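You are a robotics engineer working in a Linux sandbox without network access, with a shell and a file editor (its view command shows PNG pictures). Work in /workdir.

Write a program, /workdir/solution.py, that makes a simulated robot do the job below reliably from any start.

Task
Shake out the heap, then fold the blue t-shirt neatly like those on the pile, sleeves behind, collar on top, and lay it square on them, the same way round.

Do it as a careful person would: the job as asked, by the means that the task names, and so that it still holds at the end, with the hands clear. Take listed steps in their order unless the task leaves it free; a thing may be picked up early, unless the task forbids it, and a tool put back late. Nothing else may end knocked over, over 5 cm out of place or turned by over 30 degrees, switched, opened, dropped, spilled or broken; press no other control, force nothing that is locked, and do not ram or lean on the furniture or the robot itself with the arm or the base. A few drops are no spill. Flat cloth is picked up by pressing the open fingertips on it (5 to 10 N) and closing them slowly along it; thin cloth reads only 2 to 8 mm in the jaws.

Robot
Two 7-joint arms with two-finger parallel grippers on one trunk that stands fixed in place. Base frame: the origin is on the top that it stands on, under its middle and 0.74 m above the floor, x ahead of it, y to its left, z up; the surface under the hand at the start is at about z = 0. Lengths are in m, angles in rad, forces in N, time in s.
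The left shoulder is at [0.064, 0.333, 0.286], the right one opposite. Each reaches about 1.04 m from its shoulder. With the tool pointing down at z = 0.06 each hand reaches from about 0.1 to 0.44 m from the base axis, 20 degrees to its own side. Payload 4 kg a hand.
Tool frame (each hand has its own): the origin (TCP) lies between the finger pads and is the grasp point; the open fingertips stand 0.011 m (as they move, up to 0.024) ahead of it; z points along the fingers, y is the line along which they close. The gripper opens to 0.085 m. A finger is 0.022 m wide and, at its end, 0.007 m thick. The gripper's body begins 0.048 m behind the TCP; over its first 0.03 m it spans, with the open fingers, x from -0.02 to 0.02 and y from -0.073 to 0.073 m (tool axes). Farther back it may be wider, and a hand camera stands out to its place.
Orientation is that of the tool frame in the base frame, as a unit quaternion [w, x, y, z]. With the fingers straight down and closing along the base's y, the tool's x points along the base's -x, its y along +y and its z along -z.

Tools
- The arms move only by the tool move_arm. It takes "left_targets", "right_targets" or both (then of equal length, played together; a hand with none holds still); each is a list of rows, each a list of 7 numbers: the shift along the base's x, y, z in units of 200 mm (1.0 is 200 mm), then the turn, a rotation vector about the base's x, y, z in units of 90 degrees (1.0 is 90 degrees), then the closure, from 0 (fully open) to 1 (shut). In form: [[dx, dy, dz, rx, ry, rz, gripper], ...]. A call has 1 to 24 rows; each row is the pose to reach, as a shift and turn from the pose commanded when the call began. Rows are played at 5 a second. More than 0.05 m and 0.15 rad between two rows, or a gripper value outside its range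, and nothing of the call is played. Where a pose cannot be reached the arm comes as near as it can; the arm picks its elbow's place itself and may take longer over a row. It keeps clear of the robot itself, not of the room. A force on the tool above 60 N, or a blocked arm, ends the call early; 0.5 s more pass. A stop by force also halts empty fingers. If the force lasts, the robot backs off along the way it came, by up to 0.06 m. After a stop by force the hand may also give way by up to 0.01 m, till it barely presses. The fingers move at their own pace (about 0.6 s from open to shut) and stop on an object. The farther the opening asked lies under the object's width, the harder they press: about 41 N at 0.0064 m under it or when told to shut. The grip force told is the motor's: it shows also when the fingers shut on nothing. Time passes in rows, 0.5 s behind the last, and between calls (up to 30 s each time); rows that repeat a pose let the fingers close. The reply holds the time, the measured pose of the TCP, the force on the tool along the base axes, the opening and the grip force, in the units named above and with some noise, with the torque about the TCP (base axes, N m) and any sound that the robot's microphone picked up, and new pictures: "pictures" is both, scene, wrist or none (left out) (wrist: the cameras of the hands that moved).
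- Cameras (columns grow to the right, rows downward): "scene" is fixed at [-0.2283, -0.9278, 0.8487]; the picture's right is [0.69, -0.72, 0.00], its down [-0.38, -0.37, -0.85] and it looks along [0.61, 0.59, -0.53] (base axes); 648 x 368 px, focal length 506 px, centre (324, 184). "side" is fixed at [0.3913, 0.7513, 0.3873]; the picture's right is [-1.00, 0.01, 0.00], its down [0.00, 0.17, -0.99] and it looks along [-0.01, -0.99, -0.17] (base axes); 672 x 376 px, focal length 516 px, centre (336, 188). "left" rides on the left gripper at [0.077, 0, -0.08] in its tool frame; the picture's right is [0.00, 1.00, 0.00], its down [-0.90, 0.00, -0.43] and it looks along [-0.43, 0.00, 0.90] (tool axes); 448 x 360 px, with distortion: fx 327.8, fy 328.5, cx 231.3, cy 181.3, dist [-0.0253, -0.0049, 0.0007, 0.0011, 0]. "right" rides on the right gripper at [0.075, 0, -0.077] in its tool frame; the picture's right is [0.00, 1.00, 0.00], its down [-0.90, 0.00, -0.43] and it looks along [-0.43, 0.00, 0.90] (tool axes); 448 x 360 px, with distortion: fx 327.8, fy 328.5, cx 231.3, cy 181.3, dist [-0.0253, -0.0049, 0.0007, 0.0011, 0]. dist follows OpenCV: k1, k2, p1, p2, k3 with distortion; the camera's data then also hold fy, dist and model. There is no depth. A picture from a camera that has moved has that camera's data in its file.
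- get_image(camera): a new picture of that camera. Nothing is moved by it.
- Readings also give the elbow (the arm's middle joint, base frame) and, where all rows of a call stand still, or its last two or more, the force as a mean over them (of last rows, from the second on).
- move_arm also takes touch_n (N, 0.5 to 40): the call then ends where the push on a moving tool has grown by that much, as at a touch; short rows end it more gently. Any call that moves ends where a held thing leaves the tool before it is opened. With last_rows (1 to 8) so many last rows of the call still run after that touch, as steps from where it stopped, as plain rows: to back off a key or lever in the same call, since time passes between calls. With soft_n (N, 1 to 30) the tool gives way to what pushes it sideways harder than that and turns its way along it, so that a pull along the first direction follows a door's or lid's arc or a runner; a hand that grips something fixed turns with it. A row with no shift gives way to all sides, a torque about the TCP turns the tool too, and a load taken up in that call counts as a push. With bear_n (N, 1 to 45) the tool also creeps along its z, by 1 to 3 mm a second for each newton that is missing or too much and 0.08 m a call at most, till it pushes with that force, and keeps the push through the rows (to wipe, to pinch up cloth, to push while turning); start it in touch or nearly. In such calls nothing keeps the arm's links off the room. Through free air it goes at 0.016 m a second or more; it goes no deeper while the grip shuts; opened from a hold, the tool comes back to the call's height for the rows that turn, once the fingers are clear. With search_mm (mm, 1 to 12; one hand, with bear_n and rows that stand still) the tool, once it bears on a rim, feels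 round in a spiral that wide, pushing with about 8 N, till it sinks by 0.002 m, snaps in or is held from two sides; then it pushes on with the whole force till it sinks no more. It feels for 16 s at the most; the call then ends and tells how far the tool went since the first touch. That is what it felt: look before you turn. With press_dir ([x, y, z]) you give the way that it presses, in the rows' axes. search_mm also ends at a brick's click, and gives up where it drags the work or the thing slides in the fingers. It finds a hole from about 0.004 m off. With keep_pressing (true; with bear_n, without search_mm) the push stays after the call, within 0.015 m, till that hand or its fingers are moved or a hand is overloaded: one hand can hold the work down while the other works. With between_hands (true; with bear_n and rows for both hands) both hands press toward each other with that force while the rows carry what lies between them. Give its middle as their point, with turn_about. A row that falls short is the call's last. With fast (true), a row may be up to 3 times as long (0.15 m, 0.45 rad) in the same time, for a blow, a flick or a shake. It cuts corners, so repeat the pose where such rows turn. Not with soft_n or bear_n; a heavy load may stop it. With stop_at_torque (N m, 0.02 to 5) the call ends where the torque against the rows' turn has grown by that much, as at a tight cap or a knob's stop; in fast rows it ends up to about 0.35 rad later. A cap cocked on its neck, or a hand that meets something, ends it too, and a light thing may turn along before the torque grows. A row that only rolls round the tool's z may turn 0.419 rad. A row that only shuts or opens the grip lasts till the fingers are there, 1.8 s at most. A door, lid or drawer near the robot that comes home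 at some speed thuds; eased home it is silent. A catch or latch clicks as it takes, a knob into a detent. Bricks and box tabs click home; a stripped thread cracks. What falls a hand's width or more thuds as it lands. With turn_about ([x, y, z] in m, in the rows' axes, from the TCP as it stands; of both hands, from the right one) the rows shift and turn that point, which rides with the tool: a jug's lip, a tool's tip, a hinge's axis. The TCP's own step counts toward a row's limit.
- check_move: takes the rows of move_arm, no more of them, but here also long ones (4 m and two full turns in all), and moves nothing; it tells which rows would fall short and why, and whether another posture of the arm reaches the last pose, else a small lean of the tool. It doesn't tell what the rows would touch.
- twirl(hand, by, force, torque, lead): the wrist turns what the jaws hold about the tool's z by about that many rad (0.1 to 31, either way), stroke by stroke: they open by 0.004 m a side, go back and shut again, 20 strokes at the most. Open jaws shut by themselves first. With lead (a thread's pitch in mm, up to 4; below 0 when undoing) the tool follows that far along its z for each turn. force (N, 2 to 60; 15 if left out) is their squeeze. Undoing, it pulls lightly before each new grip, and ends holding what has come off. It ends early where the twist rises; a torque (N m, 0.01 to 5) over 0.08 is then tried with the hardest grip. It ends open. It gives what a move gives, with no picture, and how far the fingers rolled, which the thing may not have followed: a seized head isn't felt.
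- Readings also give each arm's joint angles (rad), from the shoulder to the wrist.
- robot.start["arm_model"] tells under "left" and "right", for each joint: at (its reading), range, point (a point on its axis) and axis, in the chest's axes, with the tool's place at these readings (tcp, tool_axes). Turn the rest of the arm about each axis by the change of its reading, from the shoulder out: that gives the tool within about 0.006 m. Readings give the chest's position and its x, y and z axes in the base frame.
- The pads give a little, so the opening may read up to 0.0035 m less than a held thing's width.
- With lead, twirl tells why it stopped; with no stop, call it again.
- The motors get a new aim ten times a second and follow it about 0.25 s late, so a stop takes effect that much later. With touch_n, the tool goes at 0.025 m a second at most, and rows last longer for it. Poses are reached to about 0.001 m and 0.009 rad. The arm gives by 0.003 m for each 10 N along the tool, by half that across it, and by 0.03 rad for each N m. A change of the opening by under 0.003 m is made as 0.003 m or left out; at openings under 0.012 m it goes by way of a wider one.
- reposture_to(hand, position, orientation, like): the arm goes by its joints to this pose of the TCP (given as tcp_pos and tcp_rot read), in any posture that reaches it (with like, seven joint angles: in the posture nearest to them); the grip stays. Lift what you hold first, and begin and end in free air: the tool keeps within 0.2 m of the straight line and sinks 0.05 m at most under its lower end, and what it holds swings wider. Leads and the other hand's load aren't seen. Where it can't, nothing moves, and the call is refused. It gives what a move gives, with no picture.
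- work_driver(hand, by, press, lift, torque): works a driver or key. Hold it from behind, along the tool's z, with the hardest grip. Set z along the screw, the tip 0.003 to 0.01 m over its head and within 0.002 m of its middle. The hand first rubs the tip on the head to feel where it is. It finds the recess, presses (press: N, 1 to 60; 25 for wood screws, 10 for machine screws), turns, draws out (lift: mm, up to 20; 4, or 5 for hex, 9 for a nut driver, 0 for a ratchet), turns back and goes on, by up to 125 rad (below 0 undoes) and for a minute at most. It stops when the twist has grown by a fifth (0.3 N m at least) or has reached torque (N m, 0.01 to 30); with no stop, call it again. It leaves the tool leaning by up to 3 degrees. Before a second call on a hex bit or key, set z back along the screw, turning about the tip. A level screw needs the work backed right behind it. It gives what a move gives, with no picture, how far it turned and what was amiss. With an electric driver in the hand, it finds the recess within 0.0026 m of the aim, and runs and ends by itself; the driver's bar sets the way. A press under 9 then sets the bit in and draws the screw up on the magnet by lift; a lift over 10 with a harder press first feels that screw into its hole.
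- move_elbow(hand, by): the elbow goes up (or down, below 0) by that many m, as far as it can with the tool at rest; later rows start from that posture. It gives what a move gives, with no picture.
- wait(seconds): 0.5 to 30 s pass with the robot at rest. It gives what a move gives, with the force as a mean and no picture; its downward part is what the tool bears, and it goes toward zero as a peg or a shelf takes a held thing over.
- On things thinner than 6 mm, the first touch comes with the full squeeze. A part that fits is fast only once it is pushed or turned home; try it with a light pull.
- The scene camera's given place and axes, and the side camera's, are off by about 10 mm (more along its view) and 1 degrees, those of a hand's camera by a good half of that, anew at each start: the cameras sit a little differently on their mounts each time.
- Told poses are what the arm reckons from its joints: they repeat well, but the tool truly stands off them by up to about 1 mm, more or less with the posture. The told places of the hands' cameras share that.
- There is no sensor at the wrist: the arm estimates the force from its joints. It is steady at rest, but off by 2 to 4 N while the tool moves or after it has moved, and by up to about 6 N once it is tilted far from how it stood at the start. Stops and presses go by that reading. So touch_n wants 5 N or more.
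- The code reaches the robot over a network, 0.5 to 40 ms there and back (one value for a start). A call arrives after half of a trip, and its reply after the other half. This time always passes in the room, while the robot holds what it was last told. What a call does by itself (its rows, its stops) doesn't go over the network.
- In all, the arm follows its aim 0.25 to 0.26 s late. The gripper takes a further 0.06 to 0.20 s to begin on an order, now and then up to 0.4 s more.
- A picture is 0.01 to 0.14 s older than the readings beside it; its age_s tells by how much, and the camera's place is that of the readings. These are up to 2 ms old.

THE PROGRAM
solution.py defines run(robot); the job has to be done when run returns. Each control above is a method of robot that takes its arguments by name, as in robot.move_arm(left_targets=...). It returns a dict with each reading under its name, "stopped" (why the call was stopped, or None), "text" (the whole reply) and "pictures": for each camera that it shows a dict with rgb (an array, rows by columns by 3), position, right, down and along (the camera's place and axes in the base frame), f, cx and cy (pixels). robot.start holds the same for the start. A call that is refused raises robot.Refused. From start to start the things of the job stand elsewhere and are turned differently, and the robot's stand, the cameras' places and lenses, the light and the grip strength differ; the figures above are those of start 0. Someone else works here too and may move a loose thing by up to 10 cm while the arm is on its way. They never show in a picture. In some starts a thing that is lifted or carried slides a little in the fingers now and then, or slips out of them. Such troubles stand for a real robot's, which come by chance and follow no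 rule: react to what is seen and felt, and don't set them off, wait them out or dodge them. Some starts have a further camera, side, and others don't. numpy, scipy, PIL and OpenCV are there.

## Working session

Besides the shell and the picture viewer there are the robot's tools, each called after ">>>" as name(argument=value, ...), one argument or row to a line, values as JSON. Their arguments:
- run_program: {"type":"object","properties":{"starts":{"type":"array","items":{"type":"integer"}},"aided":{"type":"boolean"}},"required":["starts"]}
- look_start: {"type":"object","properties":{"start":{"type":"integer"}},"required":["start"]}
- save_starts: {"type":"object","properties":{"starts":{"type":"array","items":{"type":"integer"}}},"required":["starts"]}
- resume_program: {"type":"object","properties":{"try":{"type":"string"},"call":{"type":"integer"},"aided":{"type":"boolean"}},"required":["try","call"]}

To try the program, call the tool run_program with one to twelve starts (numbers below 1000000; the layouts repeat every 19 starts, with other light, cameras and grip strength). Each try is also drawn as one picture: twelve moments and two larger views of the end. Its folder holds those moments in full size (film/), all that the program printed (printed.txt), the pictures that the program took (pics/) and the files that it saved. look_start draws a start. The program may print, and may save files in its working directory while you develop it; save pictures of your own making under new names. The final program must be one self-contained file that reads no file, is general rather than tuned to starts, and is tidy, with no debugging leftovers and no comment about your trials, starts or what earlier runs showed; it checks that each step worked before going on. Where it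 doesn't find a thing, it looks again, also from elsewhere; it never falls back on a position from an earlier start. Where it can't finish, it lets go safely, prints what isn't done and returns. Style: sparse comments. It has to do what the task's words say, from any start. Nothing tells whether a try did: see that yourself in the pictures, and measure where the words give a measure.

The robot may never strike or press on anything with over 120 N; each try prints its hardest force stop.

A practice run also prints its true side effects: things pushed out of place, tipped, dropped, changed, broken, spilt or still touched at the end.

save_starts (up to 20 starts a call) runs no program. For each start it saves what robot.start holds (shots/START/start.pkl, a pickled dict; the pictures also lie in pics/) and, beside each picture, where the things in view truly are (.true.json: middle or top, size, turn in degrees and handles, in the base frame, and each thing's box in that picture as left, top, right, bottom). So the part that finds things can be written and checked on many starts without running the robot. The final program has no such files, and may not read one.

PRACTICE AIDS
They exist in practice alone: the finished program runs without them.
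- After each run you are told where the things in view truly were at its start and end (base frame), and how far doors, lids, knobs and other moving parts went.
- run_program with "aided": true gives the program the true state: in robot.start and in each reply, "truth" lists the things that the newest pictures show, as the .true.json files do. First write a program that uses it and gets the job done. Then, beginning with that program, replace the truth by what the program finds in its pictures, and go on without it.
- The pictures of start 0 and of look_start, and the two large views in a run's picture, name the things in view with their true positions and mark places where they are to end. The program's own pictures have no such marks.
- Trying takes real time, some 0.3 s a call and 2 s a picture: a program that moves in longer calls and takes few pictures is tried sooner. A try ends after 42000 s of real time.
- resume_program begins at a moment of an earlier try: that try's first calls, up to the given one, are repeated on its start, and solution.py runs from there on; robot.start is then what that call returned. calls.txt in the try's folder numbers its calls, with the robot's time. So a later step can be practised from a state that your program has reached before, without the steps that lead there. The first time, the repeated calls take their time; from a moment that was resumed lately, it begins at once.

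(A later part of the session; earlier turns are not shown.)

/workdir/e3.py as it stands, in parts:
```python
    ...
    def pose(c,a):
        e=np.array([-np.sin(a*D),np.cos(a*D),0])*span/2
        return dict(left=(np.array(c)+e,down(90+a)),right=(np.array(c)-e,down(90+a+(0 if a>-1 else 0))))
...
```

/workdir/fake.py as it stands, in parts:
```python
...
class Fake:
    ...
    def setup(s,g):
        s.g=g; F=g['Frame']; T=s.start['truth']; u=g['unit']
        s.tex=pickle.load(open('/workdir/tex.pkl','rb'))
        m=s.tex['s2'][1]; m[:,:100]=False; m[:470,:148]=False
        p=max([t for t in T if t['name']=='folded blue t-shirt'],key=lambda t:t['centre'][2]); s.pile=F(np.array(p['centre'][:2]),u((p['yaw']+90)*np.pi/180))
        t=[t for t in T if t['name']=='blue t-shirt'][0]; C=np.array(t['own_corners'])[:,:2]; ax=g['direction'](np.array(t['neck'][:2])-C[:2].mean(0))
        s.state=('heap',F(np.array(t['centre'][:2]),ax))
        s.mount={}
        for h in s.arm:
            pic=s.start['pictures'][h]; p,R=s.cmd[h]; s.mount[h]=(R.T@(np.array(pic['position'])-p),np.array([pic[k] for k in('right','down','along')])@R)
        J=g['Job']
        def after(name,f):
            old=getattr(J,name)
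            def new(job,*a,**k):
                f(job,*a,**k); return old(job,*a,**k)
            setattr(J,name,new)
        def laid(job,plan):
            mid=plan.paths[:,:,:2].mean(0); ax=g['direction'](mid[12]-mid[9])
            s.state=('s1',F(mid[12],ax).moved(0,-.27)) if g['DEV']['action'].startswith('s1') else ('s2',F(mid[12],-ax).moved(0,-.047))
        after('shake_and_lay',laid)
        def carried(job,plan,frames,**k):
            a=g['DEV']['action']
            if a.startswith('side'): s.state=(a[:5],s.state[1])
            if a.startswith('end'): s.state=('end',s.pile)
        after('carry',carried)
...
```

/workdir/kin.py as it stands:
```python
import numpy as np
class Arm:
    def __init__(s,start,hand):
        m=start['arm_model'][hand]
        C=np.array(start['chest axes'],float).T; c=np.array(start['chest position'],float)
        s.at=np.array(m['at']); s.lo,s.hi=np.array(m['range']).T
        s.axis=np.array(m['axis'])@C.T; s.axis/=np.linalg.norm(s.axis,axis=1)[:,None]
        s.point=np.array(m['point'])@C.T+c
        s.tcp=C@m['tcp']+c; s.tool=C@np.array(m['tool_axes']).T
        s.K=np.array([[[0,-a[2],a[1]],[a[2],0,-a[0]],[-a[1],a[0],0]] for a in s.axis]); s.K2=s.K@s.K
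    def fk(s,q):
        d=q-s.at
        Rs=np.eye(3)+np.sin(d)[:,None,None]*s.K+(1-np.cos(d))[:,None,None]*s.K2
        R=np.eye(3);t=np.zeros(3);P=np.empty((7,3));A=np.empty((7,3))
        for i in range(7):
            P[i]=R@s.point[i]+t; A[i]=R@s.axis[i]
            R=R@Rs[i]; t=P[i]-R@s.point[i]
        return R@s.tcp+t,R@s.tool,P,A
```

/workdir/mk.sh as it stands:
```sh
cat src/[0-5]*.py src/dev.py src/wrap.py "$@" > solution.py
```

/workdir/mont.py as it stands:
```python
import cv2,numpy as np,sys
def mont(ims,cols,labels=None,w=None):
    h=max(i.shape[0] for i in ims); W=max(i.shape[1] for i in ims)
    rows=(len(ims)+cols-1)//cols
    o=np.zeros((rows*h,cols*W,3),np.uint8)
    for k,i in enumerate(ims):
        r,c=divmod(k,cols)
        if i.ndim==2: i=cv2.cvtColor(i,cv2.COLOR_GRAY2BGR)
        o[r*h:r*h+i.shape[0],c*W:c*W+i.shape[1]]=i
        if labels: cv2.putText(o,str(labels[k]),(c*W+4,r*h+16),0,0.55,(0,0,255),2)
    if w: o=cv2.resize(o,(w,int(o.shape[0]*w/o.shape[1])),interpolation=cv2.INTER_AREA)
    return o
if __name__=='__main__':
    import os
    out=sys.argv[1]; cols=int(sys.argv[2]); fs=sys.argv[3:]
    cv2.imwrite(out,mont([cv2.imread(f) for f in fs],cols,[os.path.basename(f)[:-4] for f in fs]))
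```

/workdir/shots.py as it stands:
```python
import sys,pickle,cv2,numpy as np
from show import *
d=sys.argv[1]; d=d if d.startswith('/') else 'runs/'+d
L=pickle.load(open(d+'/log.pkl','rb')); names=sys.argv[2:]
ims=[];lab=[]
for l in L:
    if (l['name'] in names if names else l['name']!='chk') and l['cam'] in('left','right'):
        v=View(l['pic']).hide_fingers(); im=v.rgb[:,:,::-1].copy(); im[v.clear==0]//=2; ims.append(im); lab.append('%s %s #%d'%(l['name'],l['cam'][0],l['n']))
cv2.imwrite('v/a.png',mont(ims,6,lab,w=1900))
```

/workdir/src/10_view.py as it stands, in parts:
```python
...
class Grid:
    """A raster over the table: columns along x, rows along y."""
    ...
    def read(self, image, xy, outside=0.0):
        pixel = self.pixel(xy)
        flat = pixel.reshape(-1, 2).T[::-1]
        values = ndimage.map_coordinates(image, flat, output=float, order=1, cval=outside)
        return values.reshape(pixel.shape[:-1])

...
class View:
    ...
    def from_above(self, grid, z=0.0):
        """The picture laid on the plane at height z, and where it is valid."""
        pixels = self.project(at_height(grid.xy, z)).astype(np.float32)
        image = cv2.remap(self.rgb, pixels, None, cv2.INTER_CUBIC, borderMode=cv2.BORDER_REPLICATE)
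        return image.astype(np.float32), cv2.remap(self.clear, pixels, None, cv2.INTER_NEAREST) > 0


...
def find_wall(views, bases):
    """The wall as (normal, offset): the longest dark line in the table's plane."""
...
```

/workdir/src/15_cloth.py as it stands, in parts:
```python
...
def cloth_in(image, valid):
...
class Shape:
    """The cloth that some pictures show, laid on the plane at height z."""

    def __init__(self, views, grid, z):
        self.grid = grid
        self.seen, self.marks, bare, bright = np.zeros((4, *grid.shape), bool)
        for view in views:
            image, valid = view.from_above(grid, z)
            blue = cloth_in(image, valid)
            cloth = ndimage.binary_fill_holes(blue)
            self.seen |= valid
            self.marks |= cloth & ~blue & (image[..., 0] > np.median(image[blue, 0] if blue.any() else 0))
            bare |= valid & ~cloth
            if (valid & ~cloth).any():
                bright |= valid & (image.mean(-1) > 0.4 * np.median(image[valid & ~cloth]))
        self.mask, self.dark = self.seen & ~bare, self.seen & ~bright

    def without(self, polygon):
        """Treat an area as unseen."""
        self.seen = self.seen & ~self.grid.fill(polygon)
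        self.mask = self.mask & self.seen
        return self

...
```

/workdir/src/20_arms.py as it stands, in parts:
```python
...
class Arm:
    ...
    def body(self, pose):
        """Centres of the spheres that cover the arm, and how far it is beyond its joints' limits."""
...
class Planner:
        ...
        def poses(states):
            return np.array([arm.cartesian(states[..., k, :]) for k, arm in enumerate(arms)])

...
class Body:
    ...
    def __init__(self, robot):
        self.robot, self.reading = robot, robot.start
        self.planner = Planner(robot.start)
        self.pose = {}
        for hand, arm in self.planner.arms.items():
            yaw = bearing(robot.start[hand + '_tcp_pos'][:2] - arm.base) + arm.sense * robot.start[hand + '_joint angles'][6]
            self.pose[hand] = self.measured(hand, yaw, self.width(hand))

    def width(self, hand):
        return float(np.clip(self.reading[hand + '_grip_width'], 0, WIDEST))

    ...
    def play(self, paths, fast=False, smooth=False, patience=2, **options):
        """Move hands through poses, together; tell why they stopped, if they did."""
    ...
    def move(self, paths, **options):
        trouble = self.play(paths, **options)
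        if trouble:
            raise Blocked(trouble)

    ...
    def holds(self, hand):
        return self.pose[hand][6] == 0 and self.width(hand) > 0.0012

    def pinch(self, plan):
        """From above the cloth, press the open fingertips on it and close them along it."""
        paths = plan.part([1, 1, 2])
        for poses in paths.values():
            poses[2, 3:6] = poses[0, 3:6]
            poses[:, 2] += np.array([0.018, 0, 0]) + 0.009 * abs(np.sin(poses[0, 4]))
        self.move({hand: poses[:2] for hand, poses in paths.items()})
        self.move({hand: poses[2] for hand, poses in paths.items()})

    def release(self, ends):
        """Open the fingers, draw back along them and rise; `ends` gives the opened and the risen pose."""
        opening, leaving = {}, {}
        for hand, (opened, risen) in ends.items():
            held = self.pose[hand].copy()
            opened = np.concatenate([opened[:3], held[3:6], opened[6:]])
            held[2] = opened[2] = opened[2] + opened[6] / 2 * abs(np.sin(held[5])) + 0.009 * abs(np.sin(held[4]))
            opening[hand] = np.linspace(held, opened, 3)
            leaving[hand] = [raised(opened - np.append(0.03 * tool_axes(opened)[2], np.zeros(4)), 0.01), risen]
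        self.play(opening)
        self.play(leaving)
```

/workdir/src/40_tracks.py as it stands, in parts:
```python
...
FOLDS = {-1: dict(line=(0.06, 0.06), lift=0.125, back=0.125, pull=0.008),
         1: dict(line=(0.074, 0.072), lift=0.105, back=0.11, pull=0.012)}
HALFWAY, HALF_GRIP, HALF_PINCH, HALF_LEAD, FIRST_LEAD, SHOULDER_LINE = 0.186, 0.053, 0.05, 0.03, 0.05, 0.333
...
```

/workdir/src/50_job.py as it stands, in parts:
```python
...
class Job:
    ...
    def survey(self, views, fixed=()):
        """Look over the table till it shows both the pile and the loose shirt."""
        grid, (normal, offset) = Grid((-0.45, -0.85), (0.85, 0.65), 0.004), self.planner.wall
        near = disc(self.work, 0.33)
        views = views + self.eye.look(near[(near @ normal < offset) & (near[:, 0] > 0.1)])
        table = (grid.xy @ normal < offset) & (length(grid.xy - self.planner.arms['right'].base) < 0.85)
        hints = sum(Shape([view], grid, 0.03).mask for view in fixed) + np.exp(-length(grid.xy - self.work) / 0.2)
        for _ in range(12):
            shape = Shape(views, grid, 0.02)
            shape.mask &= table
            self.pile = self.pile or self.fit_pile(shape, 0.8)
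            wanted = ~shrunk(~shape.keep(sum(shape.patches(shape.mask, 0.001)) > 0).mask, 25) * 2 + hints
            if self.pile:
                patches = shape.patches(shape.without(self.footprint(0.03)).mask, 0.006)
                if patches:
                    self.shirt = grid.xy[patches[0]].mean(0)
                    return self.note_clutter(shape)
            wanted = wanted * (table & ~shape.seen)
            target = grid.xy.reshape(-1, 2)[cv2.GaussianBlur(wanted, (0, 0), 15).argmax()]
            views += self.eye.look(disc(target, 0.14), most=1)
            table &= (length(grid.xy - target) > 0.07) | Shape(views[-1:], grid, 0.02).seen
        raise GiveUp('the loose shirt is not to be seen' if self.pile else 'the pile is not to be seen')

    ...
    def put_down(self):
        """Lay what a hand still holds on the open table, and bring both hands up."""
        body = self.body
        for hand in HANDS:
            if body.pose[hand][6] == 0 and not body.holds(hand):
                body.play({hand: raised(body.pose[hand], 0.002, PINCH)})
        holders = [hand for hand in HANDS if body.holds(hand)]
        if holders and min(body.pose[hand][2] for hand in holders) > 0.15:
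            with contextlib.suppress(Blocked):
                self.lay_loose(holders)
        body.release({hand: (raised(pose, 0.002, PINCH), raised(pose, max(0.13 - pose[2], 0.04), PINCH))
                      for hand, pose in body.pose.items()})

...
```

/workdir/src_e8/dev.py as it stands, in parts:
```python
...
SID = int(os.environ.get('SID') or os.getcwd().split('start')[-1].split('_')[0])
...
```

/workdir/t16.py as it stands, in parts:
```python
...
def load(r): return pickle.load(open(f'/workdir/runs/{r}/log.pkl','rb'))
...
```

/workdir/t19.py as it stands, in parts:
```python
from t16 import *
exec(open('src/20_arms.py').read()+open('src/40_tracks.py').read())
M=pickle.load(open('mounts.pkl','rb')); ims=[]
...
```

```bash
cd /workdir; for k in 5 11 13 14 16 17; do echo $k; grep -v '^#' /tmp/dry/$k/log.txt | head -14 | cut -c1-110| tr '\n' ';'; echo; done; python3 - <<'E'
import glob,json,numpy as np
for k in range(19):
    T=[t for f in glob.glob(f'shots/{k}/pics/*.true.json') for t in json.load(open(f))['things']]
    p=[t for t in T if t['name']=='folded blue t-shirt']; s=[t for t in T if t['name']=='blue t-shirt']
    print(k, p and (p[0]['centre'],p[0]['yaw']+90), s and s[0]['centre'], sorted({t['name'] for t in T}-{'blue t-shirt','folded blue t-shirt'}))
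E
python3 shots.py /tmp/dry/5
```

```text
5
FIT PILE_OUTLINE None 0.00;FIT PILE_OUTLINE None 0.00;FIT PILE_OUTLINE None 0.00;FIT PILE_OUTLINE None 0.00;FIT PILE_OUTLINE None 0.00;FIT PILE_OUTLINE None 0.00;FIT PILE_OUTLINE None 0.00;FIT PILE_OUTLINE None 0.00;FIT PILE_OUTLINE None 0.00;FIT PILE_OUTLINE None 0.00;FIT PILE_OUTLINE None 0.00;FIT PILE_OUTLINE None 0.00;RAISE survey GiveUp('the pile is not to be seen');ACTION down;
11
FIT PILE_OUTLINE None 0.00;FIT PILE_OUTLINE None 0.00;FIT PILE_OUTLINE None 0.00;FIT PILE_OUTLINE None 0.00;FIT PILE_OUTLINE None 0.00;FIT PILE_OUTLINE None 0.00;FIT PILE_OUTLINE None 0.00;FIT PILE_OUTLINE None 0.00;FIT PILE_OUTLINE None 0.00;FIT PILE_OUTLINE None 0.00;FIT PILE_OUTLINE None 0.00;FIT PILE_OUTLINE None 0.00;RAISE survey GiveUp('the pile is not to be seen');ACTION down;
13
FIT PILE_OUTLINE None 0.00;FIT PILE_OUTLINE None 0.00;FIT PILE_OUTLINE None 0.00;FIT PILE_OUTLINE None 0.00;FIT PILE_OUTLINE None 0.00;FIT PILE_OUTLINE None 0.00;FIT PILE_OUTLINE None 0.00;FIT PILE_OUTLINE None 0.00;FIT PILE_OUTLINE None 0.00;FIT PILE_OUTLINE None 0.00;FIT PILE_OUTLINE None 0.00;FIT PILE_OUTLINE None 0.00;RAISE survey GiveUp('the pile is not to be seen');ACTION down;
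14
FIT PILE_OUTLINE [ 0.351 -0.006] -166.2 0.39;FIT PILE_OUTLINE [ 0.351 -0.006] -166.2 0.39;FIT PILE_OUTLINE [ 0.362 -0.004] 24.1 0.44;FIT PILE_OUTLINE [ 0.362 -0.004] 24.1 0.44;FIT PILE_OUTLINE [ 0.362 -0.004] 24.1 0.44;FIT PILE_OUTLINE [ 0.362 -0.004] 24.1 0.44;FIT PILE_OUTLINE [ 0.362 -0.004] 24.1 0.44;FIT PILE_OUTLINE [ 0.362 -0.004] 24.1 0.44;FIT PILE_OUTLINE [ 0.362 -0.004] 24.1 0.44;FIT PILE_OUTLINE [ 0.362 -0.004] 24.1 0.44;FIT PILE_OUTLINE [ 0.362 -0.004] 24.1 0.44;FIT PILE_OUTLINE [ 0.362 -0.004] 24.1 0.44;RAISE survey GiveUp('the pile is not to be seen');ACTION down;
16
FIT PILE_OUTLINE None 0.00;FIT PILE_OUTLINE None 0.00;FIT PILE_OUTLINE None 0.00;FIT PILE_OUTLINE None 0.00;FIT PILE_OUTLINE None 0.00;FIT PILE_OUTLINE None 0.00;FIT PILE_OUTLINE None 0.00;FIT PILE_OUTLINE None 0.00;FIT PILE_OUTLINE None 0.00;FIT PILE_OUTLINE None 0.00;FIT PILE_OUTLINE None 0.00;FIT PILE_OUTLINE None 0.00;RAISE survey GiveUp('the pile is not to be seen');ACTION down;
17
FIT PILE_OUTLINE [ 0.51  -0.093] 12.4 0.39;FIT PILE_OUTLINE [ 0.51  -0.093] 12.4 0.39;FIT PILE_OUTLINE [ 0.511 -0.093] 12.6 0.40;FIT PILE_OUTLINE [ 0.511 -0.093] 12.6 0.40;FIT PILE_OUTLINE [ 0.511 -0.093] 12.6 0.40;FIT PILE_OUTLINE [ 0.511 -0.093] 12.6 0.40;FIT PILE_OUTLINE [ 0.511 -0.093] 12.6 0.40;FIT PILE_OUTLINE [ 0.511 -0.093] 12.6 0.40;FIT PILE_OUTLINE [ 0.511 -0.093] 12.6 0.40;FIT PILE_OUTLINE [ 0.511 -0.093] 12.6 0.40;FIT PILE_OUTLINE [ 0.511 -0.093] 12.6 0.40;FIT PILE_OUTLINE [ 0.511 -0.093] 12.6 0.40;RAISE survey GiveUp('the pile is not to be seen');ACTION down;
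0 ([0.261, -0.486, 0.03], 13.0) [0.473, -0.26, 0.034] []
1 ([0.365, -0.295, 0.03], 57.0) [0.431, 0.029, 0.034] []
2 ([0.361, -0.32, 0.03], 51.0) [0.37, -0.049, 0.034] []
3 ([0.253, -0.228, 0.03], 5.0) [0.455, 0.024, 0.034] []
4 ([0.347, -0.482, 0.03], 35.0) [0.501, -0.142, 0.034] []
5 ([0.384, -0.316, 0.03], 69.0) [0.451, -0.077, 0.034] []
6 [] [0.19, -0.191, 0.034] ['label feeder']
7 ([0.507, -0.487, 0.03], 23.0) [0.573, -0.176, 0.034] []
8 ([0.322, -0.396, 0.03], 23.0) [0.352, 0.001, 0.034] []
9 ([0.401, -0.299, 0.03], 47.0) [0.442, -0.035, 0.034] []
10 ([0.375, -0.299, 0.03], 45.0) [0.482, -0.027, 0.034] []
11 ([0.349, -0.359, 0.03], 54.0) [0.409, 0.056, 0.034] []
12 ([0.546, -0.478, 0.03], 38.0) [0.577, -0.098, 0.034] []
13 ([0.385, -0.404, 0.03], 32.0) [0.459, -0.107, 0.034] []
14 ([0.354, -0.375, 0.03], 42.0) [0.356, -0.018, 0.034] []
15 ([0.248, -0.586, 0.03], -31.0) [0.529, -0.434, 0.034] []
16 ([0.426, -0.424, 0.03], 47.0) [0.535, -0.112, 0.034] []
17 ([0.444, -0.336, 0.03], 45.0) [0.52, -0.075, 0.034] []
18 ([0.15, -0.515, 0.03], 20.0) [0.456, -0.262, 0.034] []
```

View /workdir/v/a.png

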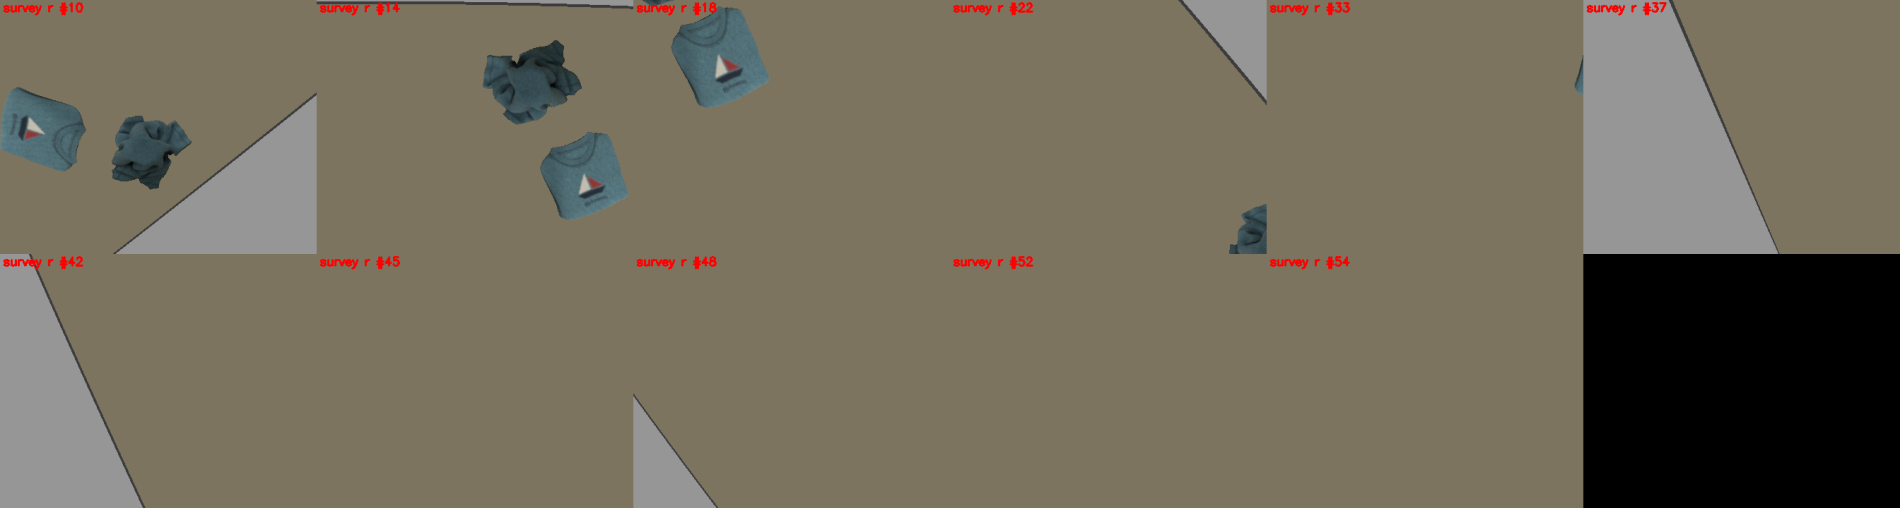

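```bash
cd /workdir; cat > t20.py <<'E'
import sys,pickle
exec(''.join(open(f).read() for f in sorted(__import__('glob').glob('/workdir/src/[0-5]*.py'))))
from mont import mont
class R:
    def __init__(s,k): s.start=pickle.load(open(f'shots/{k}/start.pkl','rb'))
ims=[];lab=[]
for k in map(int,sys.argv[1:]):
    j=Job(R(k)); views,fixed=j.find_wall(); grid=Grid((-0.45, -0.85), (0.85, 0.65), 0.004)
    for v in views:
        im=v.rgb[:,:,::-1].copy(); im[v.clear==0]//=2; ims.append(cv2.resize(im,(325,261))); lab.append(k)
        a,ok=v.from_above(grid,.02); c=cloth_in(a,ok); a=a.clip(0,255).astype('u1')[:,:,::-1].copy(); a[~ok]=0; a[c]=(255,0,0); ims.append(np.ascontiguousarray(a.transpose(1,0,2)[::-1,::-1])); lab.append('')
cv2.imwrite('v/a.png',mont(ims,4,lab))
E
python3 t20.py 5 11 14 16
```

```text
(no output)
```

View /workdir/v/a.png

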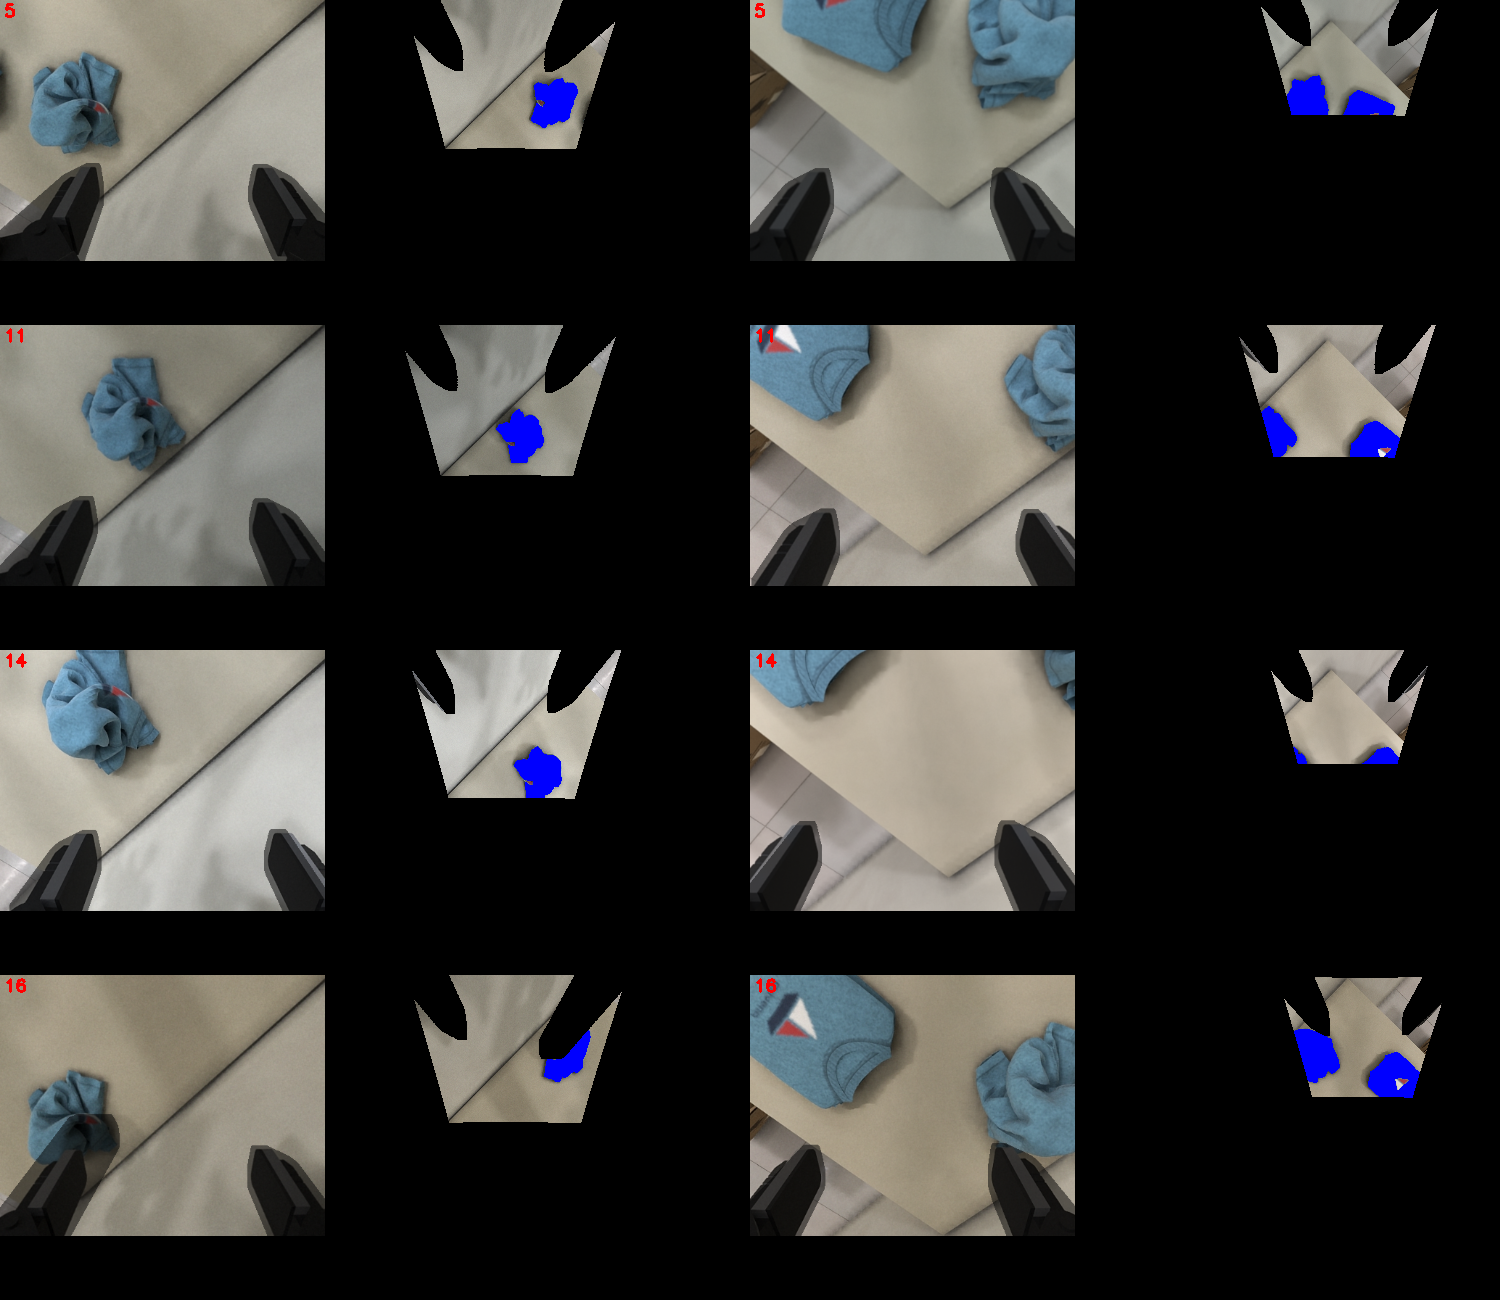

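```bash
cd /workdir; python3 - <<'E'
s=open('src/15_cloth.py').read()
a=s.index("    def __init__(self, views, grid, z):"); b=s.index("    def without")
s=s[:a]+'''    def __init__(self, views, grid, z, newest=False):
        """Cloth is where no picture shows bare table; with `newest`, where the last one to see a place does not."""
        self.grid = grid
        self.seen, self.marks, bare, bright = np.zeros((4, *grid.shape), bool)
        for view in views:
            image, valid = view.from_above(grid, z)
            blue = cloth_in(image, valid)
            table = valid & ~ndimage.binary_fill_holes(blue)
            self.seen |= valid
            self.marks |= valid & ~table & ~blue & (image[..., 0] > np.median(image[blue, 0] if blue.any() else 0))
            bare = bare & ~(newest & valid) | table
            if table.any():
                bright |= valid & (image.mean(-1) > 0.4 * np.median(image[table]))
        self.mask, self.dark = ndimage.binary_fill_holes(self.seen & ~bare), self.seen & ~bright

'''+s[b:]
open('src/15_cloth.py','w').write(s)
s=open('src/50_job.py').read()
s=s.replace("shape = Shape(views, grid, 0.02)\n","shape = Shape(views, grid, 0.02, newest=True)\n")
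s=s.replace("""            if body.pose[hand][6] == 0 and not body.holds(hand):
                body.play""","""            if hand in body.pinching and not body.holds(hand):
                body.play""")
open('src/50_job.py','w').write(s)
s=open('src/20_arms.py').read()
s=s.replace("        self.pose = {}\n","        self.pose, self.pinching = {}, set()\n")
s=s.replace("return self.pose[hand][6] == 0 and self.width(hand) > 0.0012","return hand in self.pinching and self.pose[hand][6] == 0 and self.width(hand) > 0.0012")
s=s.replace("""        self.move({hand: poses[2] for hand, poses in paths.items()})
""","""        self.pinching |= set(paths)
        self.move({hand: poses[2] for hand, poses in paths.items()})
""")
s=s.replace("""        self.play(opening)
""","""        self.play(opening)
        self.pinching -= set(ends)
""")
open('src/20_arms.py','w').write(s)
s=open('fake.py').read()
s=s.replace("p=max([t for t in T if t['name']=='folded blue t-shirt'],","p=max([t for t in T if t['name']=='folded blue t-shirt'] or [dict(centre=[-.14,-.38,.03],yaw=-90)],")
open('fake.py','w').write(s)
E
cat > dry.sh <<'E'
sh mk.sh $X; export OMP_NUM_THREADS=1 OPENBLAS_NUM_THREADS=1
(python3 fake.py 0 1 2 3 4 5 6 7 8 9 > /tmp/a.txt 2>&1 &  python3 fake.py 10 11 12 13 14 15 16 17 18 > /tmp/b.txt 2>&1; wait); cat /tmp/a.txt /tmp/b.txt | grep -v 'it is larger' | cut -c1-200
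E
sh dry.sh; for k in $(seq 0 18); do echo $k $(grep -h PLACES /tmp/dry/$k/log.txt | cut -c1-170); done
```

```text
0 0 sim 187 s cpu 17 {} ['0.0', '0.1', '0.0', '0.8', '0.1']
1 1 sim 171 s cpu 9 {'lwall': (0.073, 61)} ['0.5', '1.8', '0.0', '0.0', '0.0']
2 2 sim 169 s cpu 9 {} ['0.5', '0.5', '0.0', '0.0', '0.1']
3 3 sim 190 s cpu 13 {} ['0.0', '0.0', '0.0', '0.0', '0.1']
4 4 sim 191 s cpu 15 {} ['0.3', '0.4', '0.0', '0.0', '0.2']
5 5 sim 162 s cpu 10 {} ['0.3', '0.3', '0.0', '0.0', '0.0']
Starting anew: the hands cannot follow the way that the cloth must go.
Starting anew: the hands cannot follow the way that the cloth must go.
Starting anew: the hands cannot follow the way that the cloth must go.
Stopped: the folds do not hold.
Not done: the shirt is not stacked.
6 6 sim 450 s cpu 29 {'lj1': (0.88, 49)} ['16.5', '3.2', '0.0', '0.0', '3.2', '0.0', '0.0', '3.3', '0.0', '0.0']
7 7 sim 179 s cpu 16 {} ['0.0', '0.1', '0.0', '0.8', '0.1']
8 8 sim 174 s cpu 11 {} ['0.1', '0.4', '0.0', '0.0', '0.0']
9 9 sim 165 s cpu 10 {} ['1.6', '1.3', '0.0', '0.0', '0.1']
10 10 sim 169 s cpu 10 {'lwall': (0.053, 62)} ['0.2', '0.5', '0.0', '0.0', '0.2']
11 11 sim 168 s cpu 11 {'rj4': (0.0, 62)} ['0.0', '0.5', '0.0', '0.0', '0.1']
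12 12 sim 181 s cpu 14 {} ['0.3', '0.2', '0.0', '0.0', '0.0']
13 13 sim 166 s cpu 12 {} ['0.0', '1.0', '0.0', '0.0', '0.0']
14 14 sim 162 s cpu 11 {'rj7': (0.02, 61)} ['0.0', '0.4', '0.0', '0.0', '0.2']
15 15 sim 200 s cpu 19 {} ['0.2', '0.1', '0.0', '0.1', '0.3']
16 16 sim 169 s cpu 14 {} ['2.6', '0.1', '0.0', '0.0', '0.1']
17 17 sim 166 s cpu 12 {'rj7': (0.32, 64)} ['0.0', '0.8', '0.0', '0.0', '0.2']
18 18 sim 204 s cpu 18 {} ['0.0', '0.1', '0.0', '0.1', '0.4']
0 PLACES cpu 8.1 [10. 10.] [('13.1', '[0.134 0.01 ] 15.0'), ('13.4', '[ 0.183 -0.036] 30.0'), ('13.5', '[ 0.134 -0.01 ] -15.0'), ('13.8', '[0.183 0.036] -30.0')]
1 PLACES cpu 0.9 [10. 10.] [('19.9', '[ 0.356 -0.106] 120.0'), ('26.1', '[ 0.31 -0.156] 105.0'), ('28.3', '[ 0.164 -0.166] 60.0'), ('54.1', '[0.098 0. ] 0.0')]
2 PLACES cpu 1.2 [10. 10.] [('18.3', '[ 0.124 -0.196] 45.0'), ('19.2', '[ 0.386 -0.137] 120.0'), ('25.9', '[ 0.31 -0.156] 105.0'), ('25.9', '[ 0.164 -0.167] 60.0')]
3 PLACES cpu 4.9 [10. 10.] [('12.9', '[0.134 0.04 ] 15.0'), ('13.2', '[0.158 0.06 ] 0.0'), ('13.7', '[0.183 0.024] 30.0'), ('17.3', '[0.194 0.17 ] -15.0')]
4 PLACES cpu 5.8 [-15. 10.] [('13.8', '[ 0.154 -0.196] 45.0'), ('16.3', '[ 0.32 -0.283] 90.0'), ('17.2', '[ 0.34 -0.246] 105.0'), ('17.4', '[ 0.224 -0.227] 60.0')]
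5 PLACES cpu 1.5 [10. 10.] [('17.6', '[ 0.386 -0.137] 120.0'), ('20.0', '[ 0.154 -0.166] 45.0'), ('20.6', '[ 0.31 -0.156] 105.0'), ('22.1', '[ 0.164 -0.167] 60.0')]
6 PLACES cpu 0.9 [10. 30.] [('50.4', '[ 0.23 -0.163] 90.0')]
7 PLACES cpu 6.8 [10. 20.] [('8.8', '[ 0.134 -0.04 ] -15.0'), ('9.6', '[ 0.183 -0.024] -30.0'), ('11.9', '[ 0.158 -0.09 ] 0.0'), ('12.9', '[0.214 0.046] -45.0')]
8 PLACES cpu 3.3 [10. 20.] [('10.7', '[ 0.386 -0.137] 120.0'), ('11.4', '[ 0.34 -0.246] 105.0'), ('12.2', '[ 0.134 -0.01 ] -15.0'), ('13.4', '[0.183 0.036] -30.0')]
9 PLACES cpu 1.7 [10. 10.] [('14.5', '[ 0.154 -0.196] 45.0'), ('16.2', '[ 0.386 -0.137] 120.0'), ('17.4', '[ 0.164 -0.197] 60.0'), ('21.2', '[ 0.34 -0.156] 105.0')]
10 PLACES cpu 1.6 [10. 10.] [('16.1', '[ 0.124 -0.196] 45.0'), ('16.8', '[ 0.386 -0.137] 120.0'), ('21.5', '[ 0.164 -0.167] 60.0'), ('22.4', '[ 0.34 -0.156] 105.0')]
11 PLACES cpu 2.6 [-15. 10.] [('11.2', '[ 0.124 -0.196] 45.0'), ('14.2', '[ 0.386 -0.137] 120.0'), ('15.3', '[ 0.164 -0.197] 60.0'), ('16.1', '[ 0.26 -0.192] 90.0')]
12 PLACES cpu 5.8 [10. 20.] [('11.2', '[ 0.34 -0.246] 105.0'), ('11.4', '[ 0.386 -0.137] 120.0'), ('11.5', '[ 0.35 -0.343] 90.0'), ('13.8', '[ 0.254 -0.287] 60.0')]
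13 PLACES cpu 4.0 [10. 10.] [('15.7', '[ 0.194 -0.227] 60.0'), ('16.0', '[ 0.34 -0.246] 105.0'), ('16.5', '[ 0.154 -0.196] 45.0'), ('18.1', '[ 0.386 -0.137] 120.0')]
14 PLACES cpu 2.8 [10. 10.] [('9.5', '[ 0.154 -0.196] 45.0'), ('13.2', '[ 0.164 -0.197] 60.0'), ('14.4', '[ 0.386 -0.137] 120.0'), ('14.5', '[ 0.34 -0.216] 105.0')]
15 PLACES cpu 9.8 [10. 30.] [('8.3', '[ 0.134 -0.01 ] -15.0'), ('8.5', '[0.158 0.03 ] 0.0'), ('9.6', '[ 0.134 -0.05 ] 15.0'), ('10.6', '[ 0.153 -0.024] -30.0')]
16 PLACES cpu 5.0 [-15. 10.] [('12.3', '[ 0.184 -0.226] 45.0'), ('16.2', '[ 0.24 -0.246] 75.0'), ('16.3', '[ 0.34 -0.246] 105.0'), ('17.1', '[ 0.194 -0.227] 60.0')]
17 PLACES cpu 2.8 [10. 10.] [('17.2', '[ 0.154 -0.196] 45.0'), ('19.8', '[ 0.164 -0.227] 60.0'), ('20.9', '[ 0.386 -0.137] 120.0'), ('27.5', '[ 0.123 -0.186] 30.0')]
18 PLACES cpu 8.8 [-15. 20.] [('14.6', '[ 0.134 -0.01 ] -15.0'), ('15.2', '[0.158 0.03 ] 0.0'), ('16.0', '[ 0.4 -0.246] 105.0'), ('16.0', '[ 0.38 -0.223] 90.0')]
```

```bash
cd /workdir; cat > v13.py <<'E'
_V = {513:0, 227:0, 224:1, 235:2, 240:0, 270:1, 201:2, 206:0, 229:1, 207:2, 238:1, 231:3}.get(SID, 0)
if _V == 1:
    FOLDS[-1]['line'] = (0.07, 0.055); FOLDS[1]['line'] = (0.082, 0.066)
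if _V == 2:
    FOLDS[-1].update(line=(0.068, 0.062), pull=0.004); FOLDS[1].update(line=(0.076, 0.068), pull=0.005); HALF_LEAD = 0.015
if _V == 3:
    FOLDS[-1].update(line=(0.068, 0.062), pull=0.004); FOLDS[1].update(line=(0.076, 0.068), pull=0.005, lift=0.125, back=0.125); HALF_GRIP = 0.06
E
sh mk.sh v13.py; OMP_NUM_THREADS=1 python3 fake.py 224
```

```text
Not done: the shirt lies on the pile, but it is larger than those on the pile and it is not square on the pile.
224 15 sim 200 s cpu 17 {} ['0.2', '0.1', '0.0', '0.0', '0.3']
```

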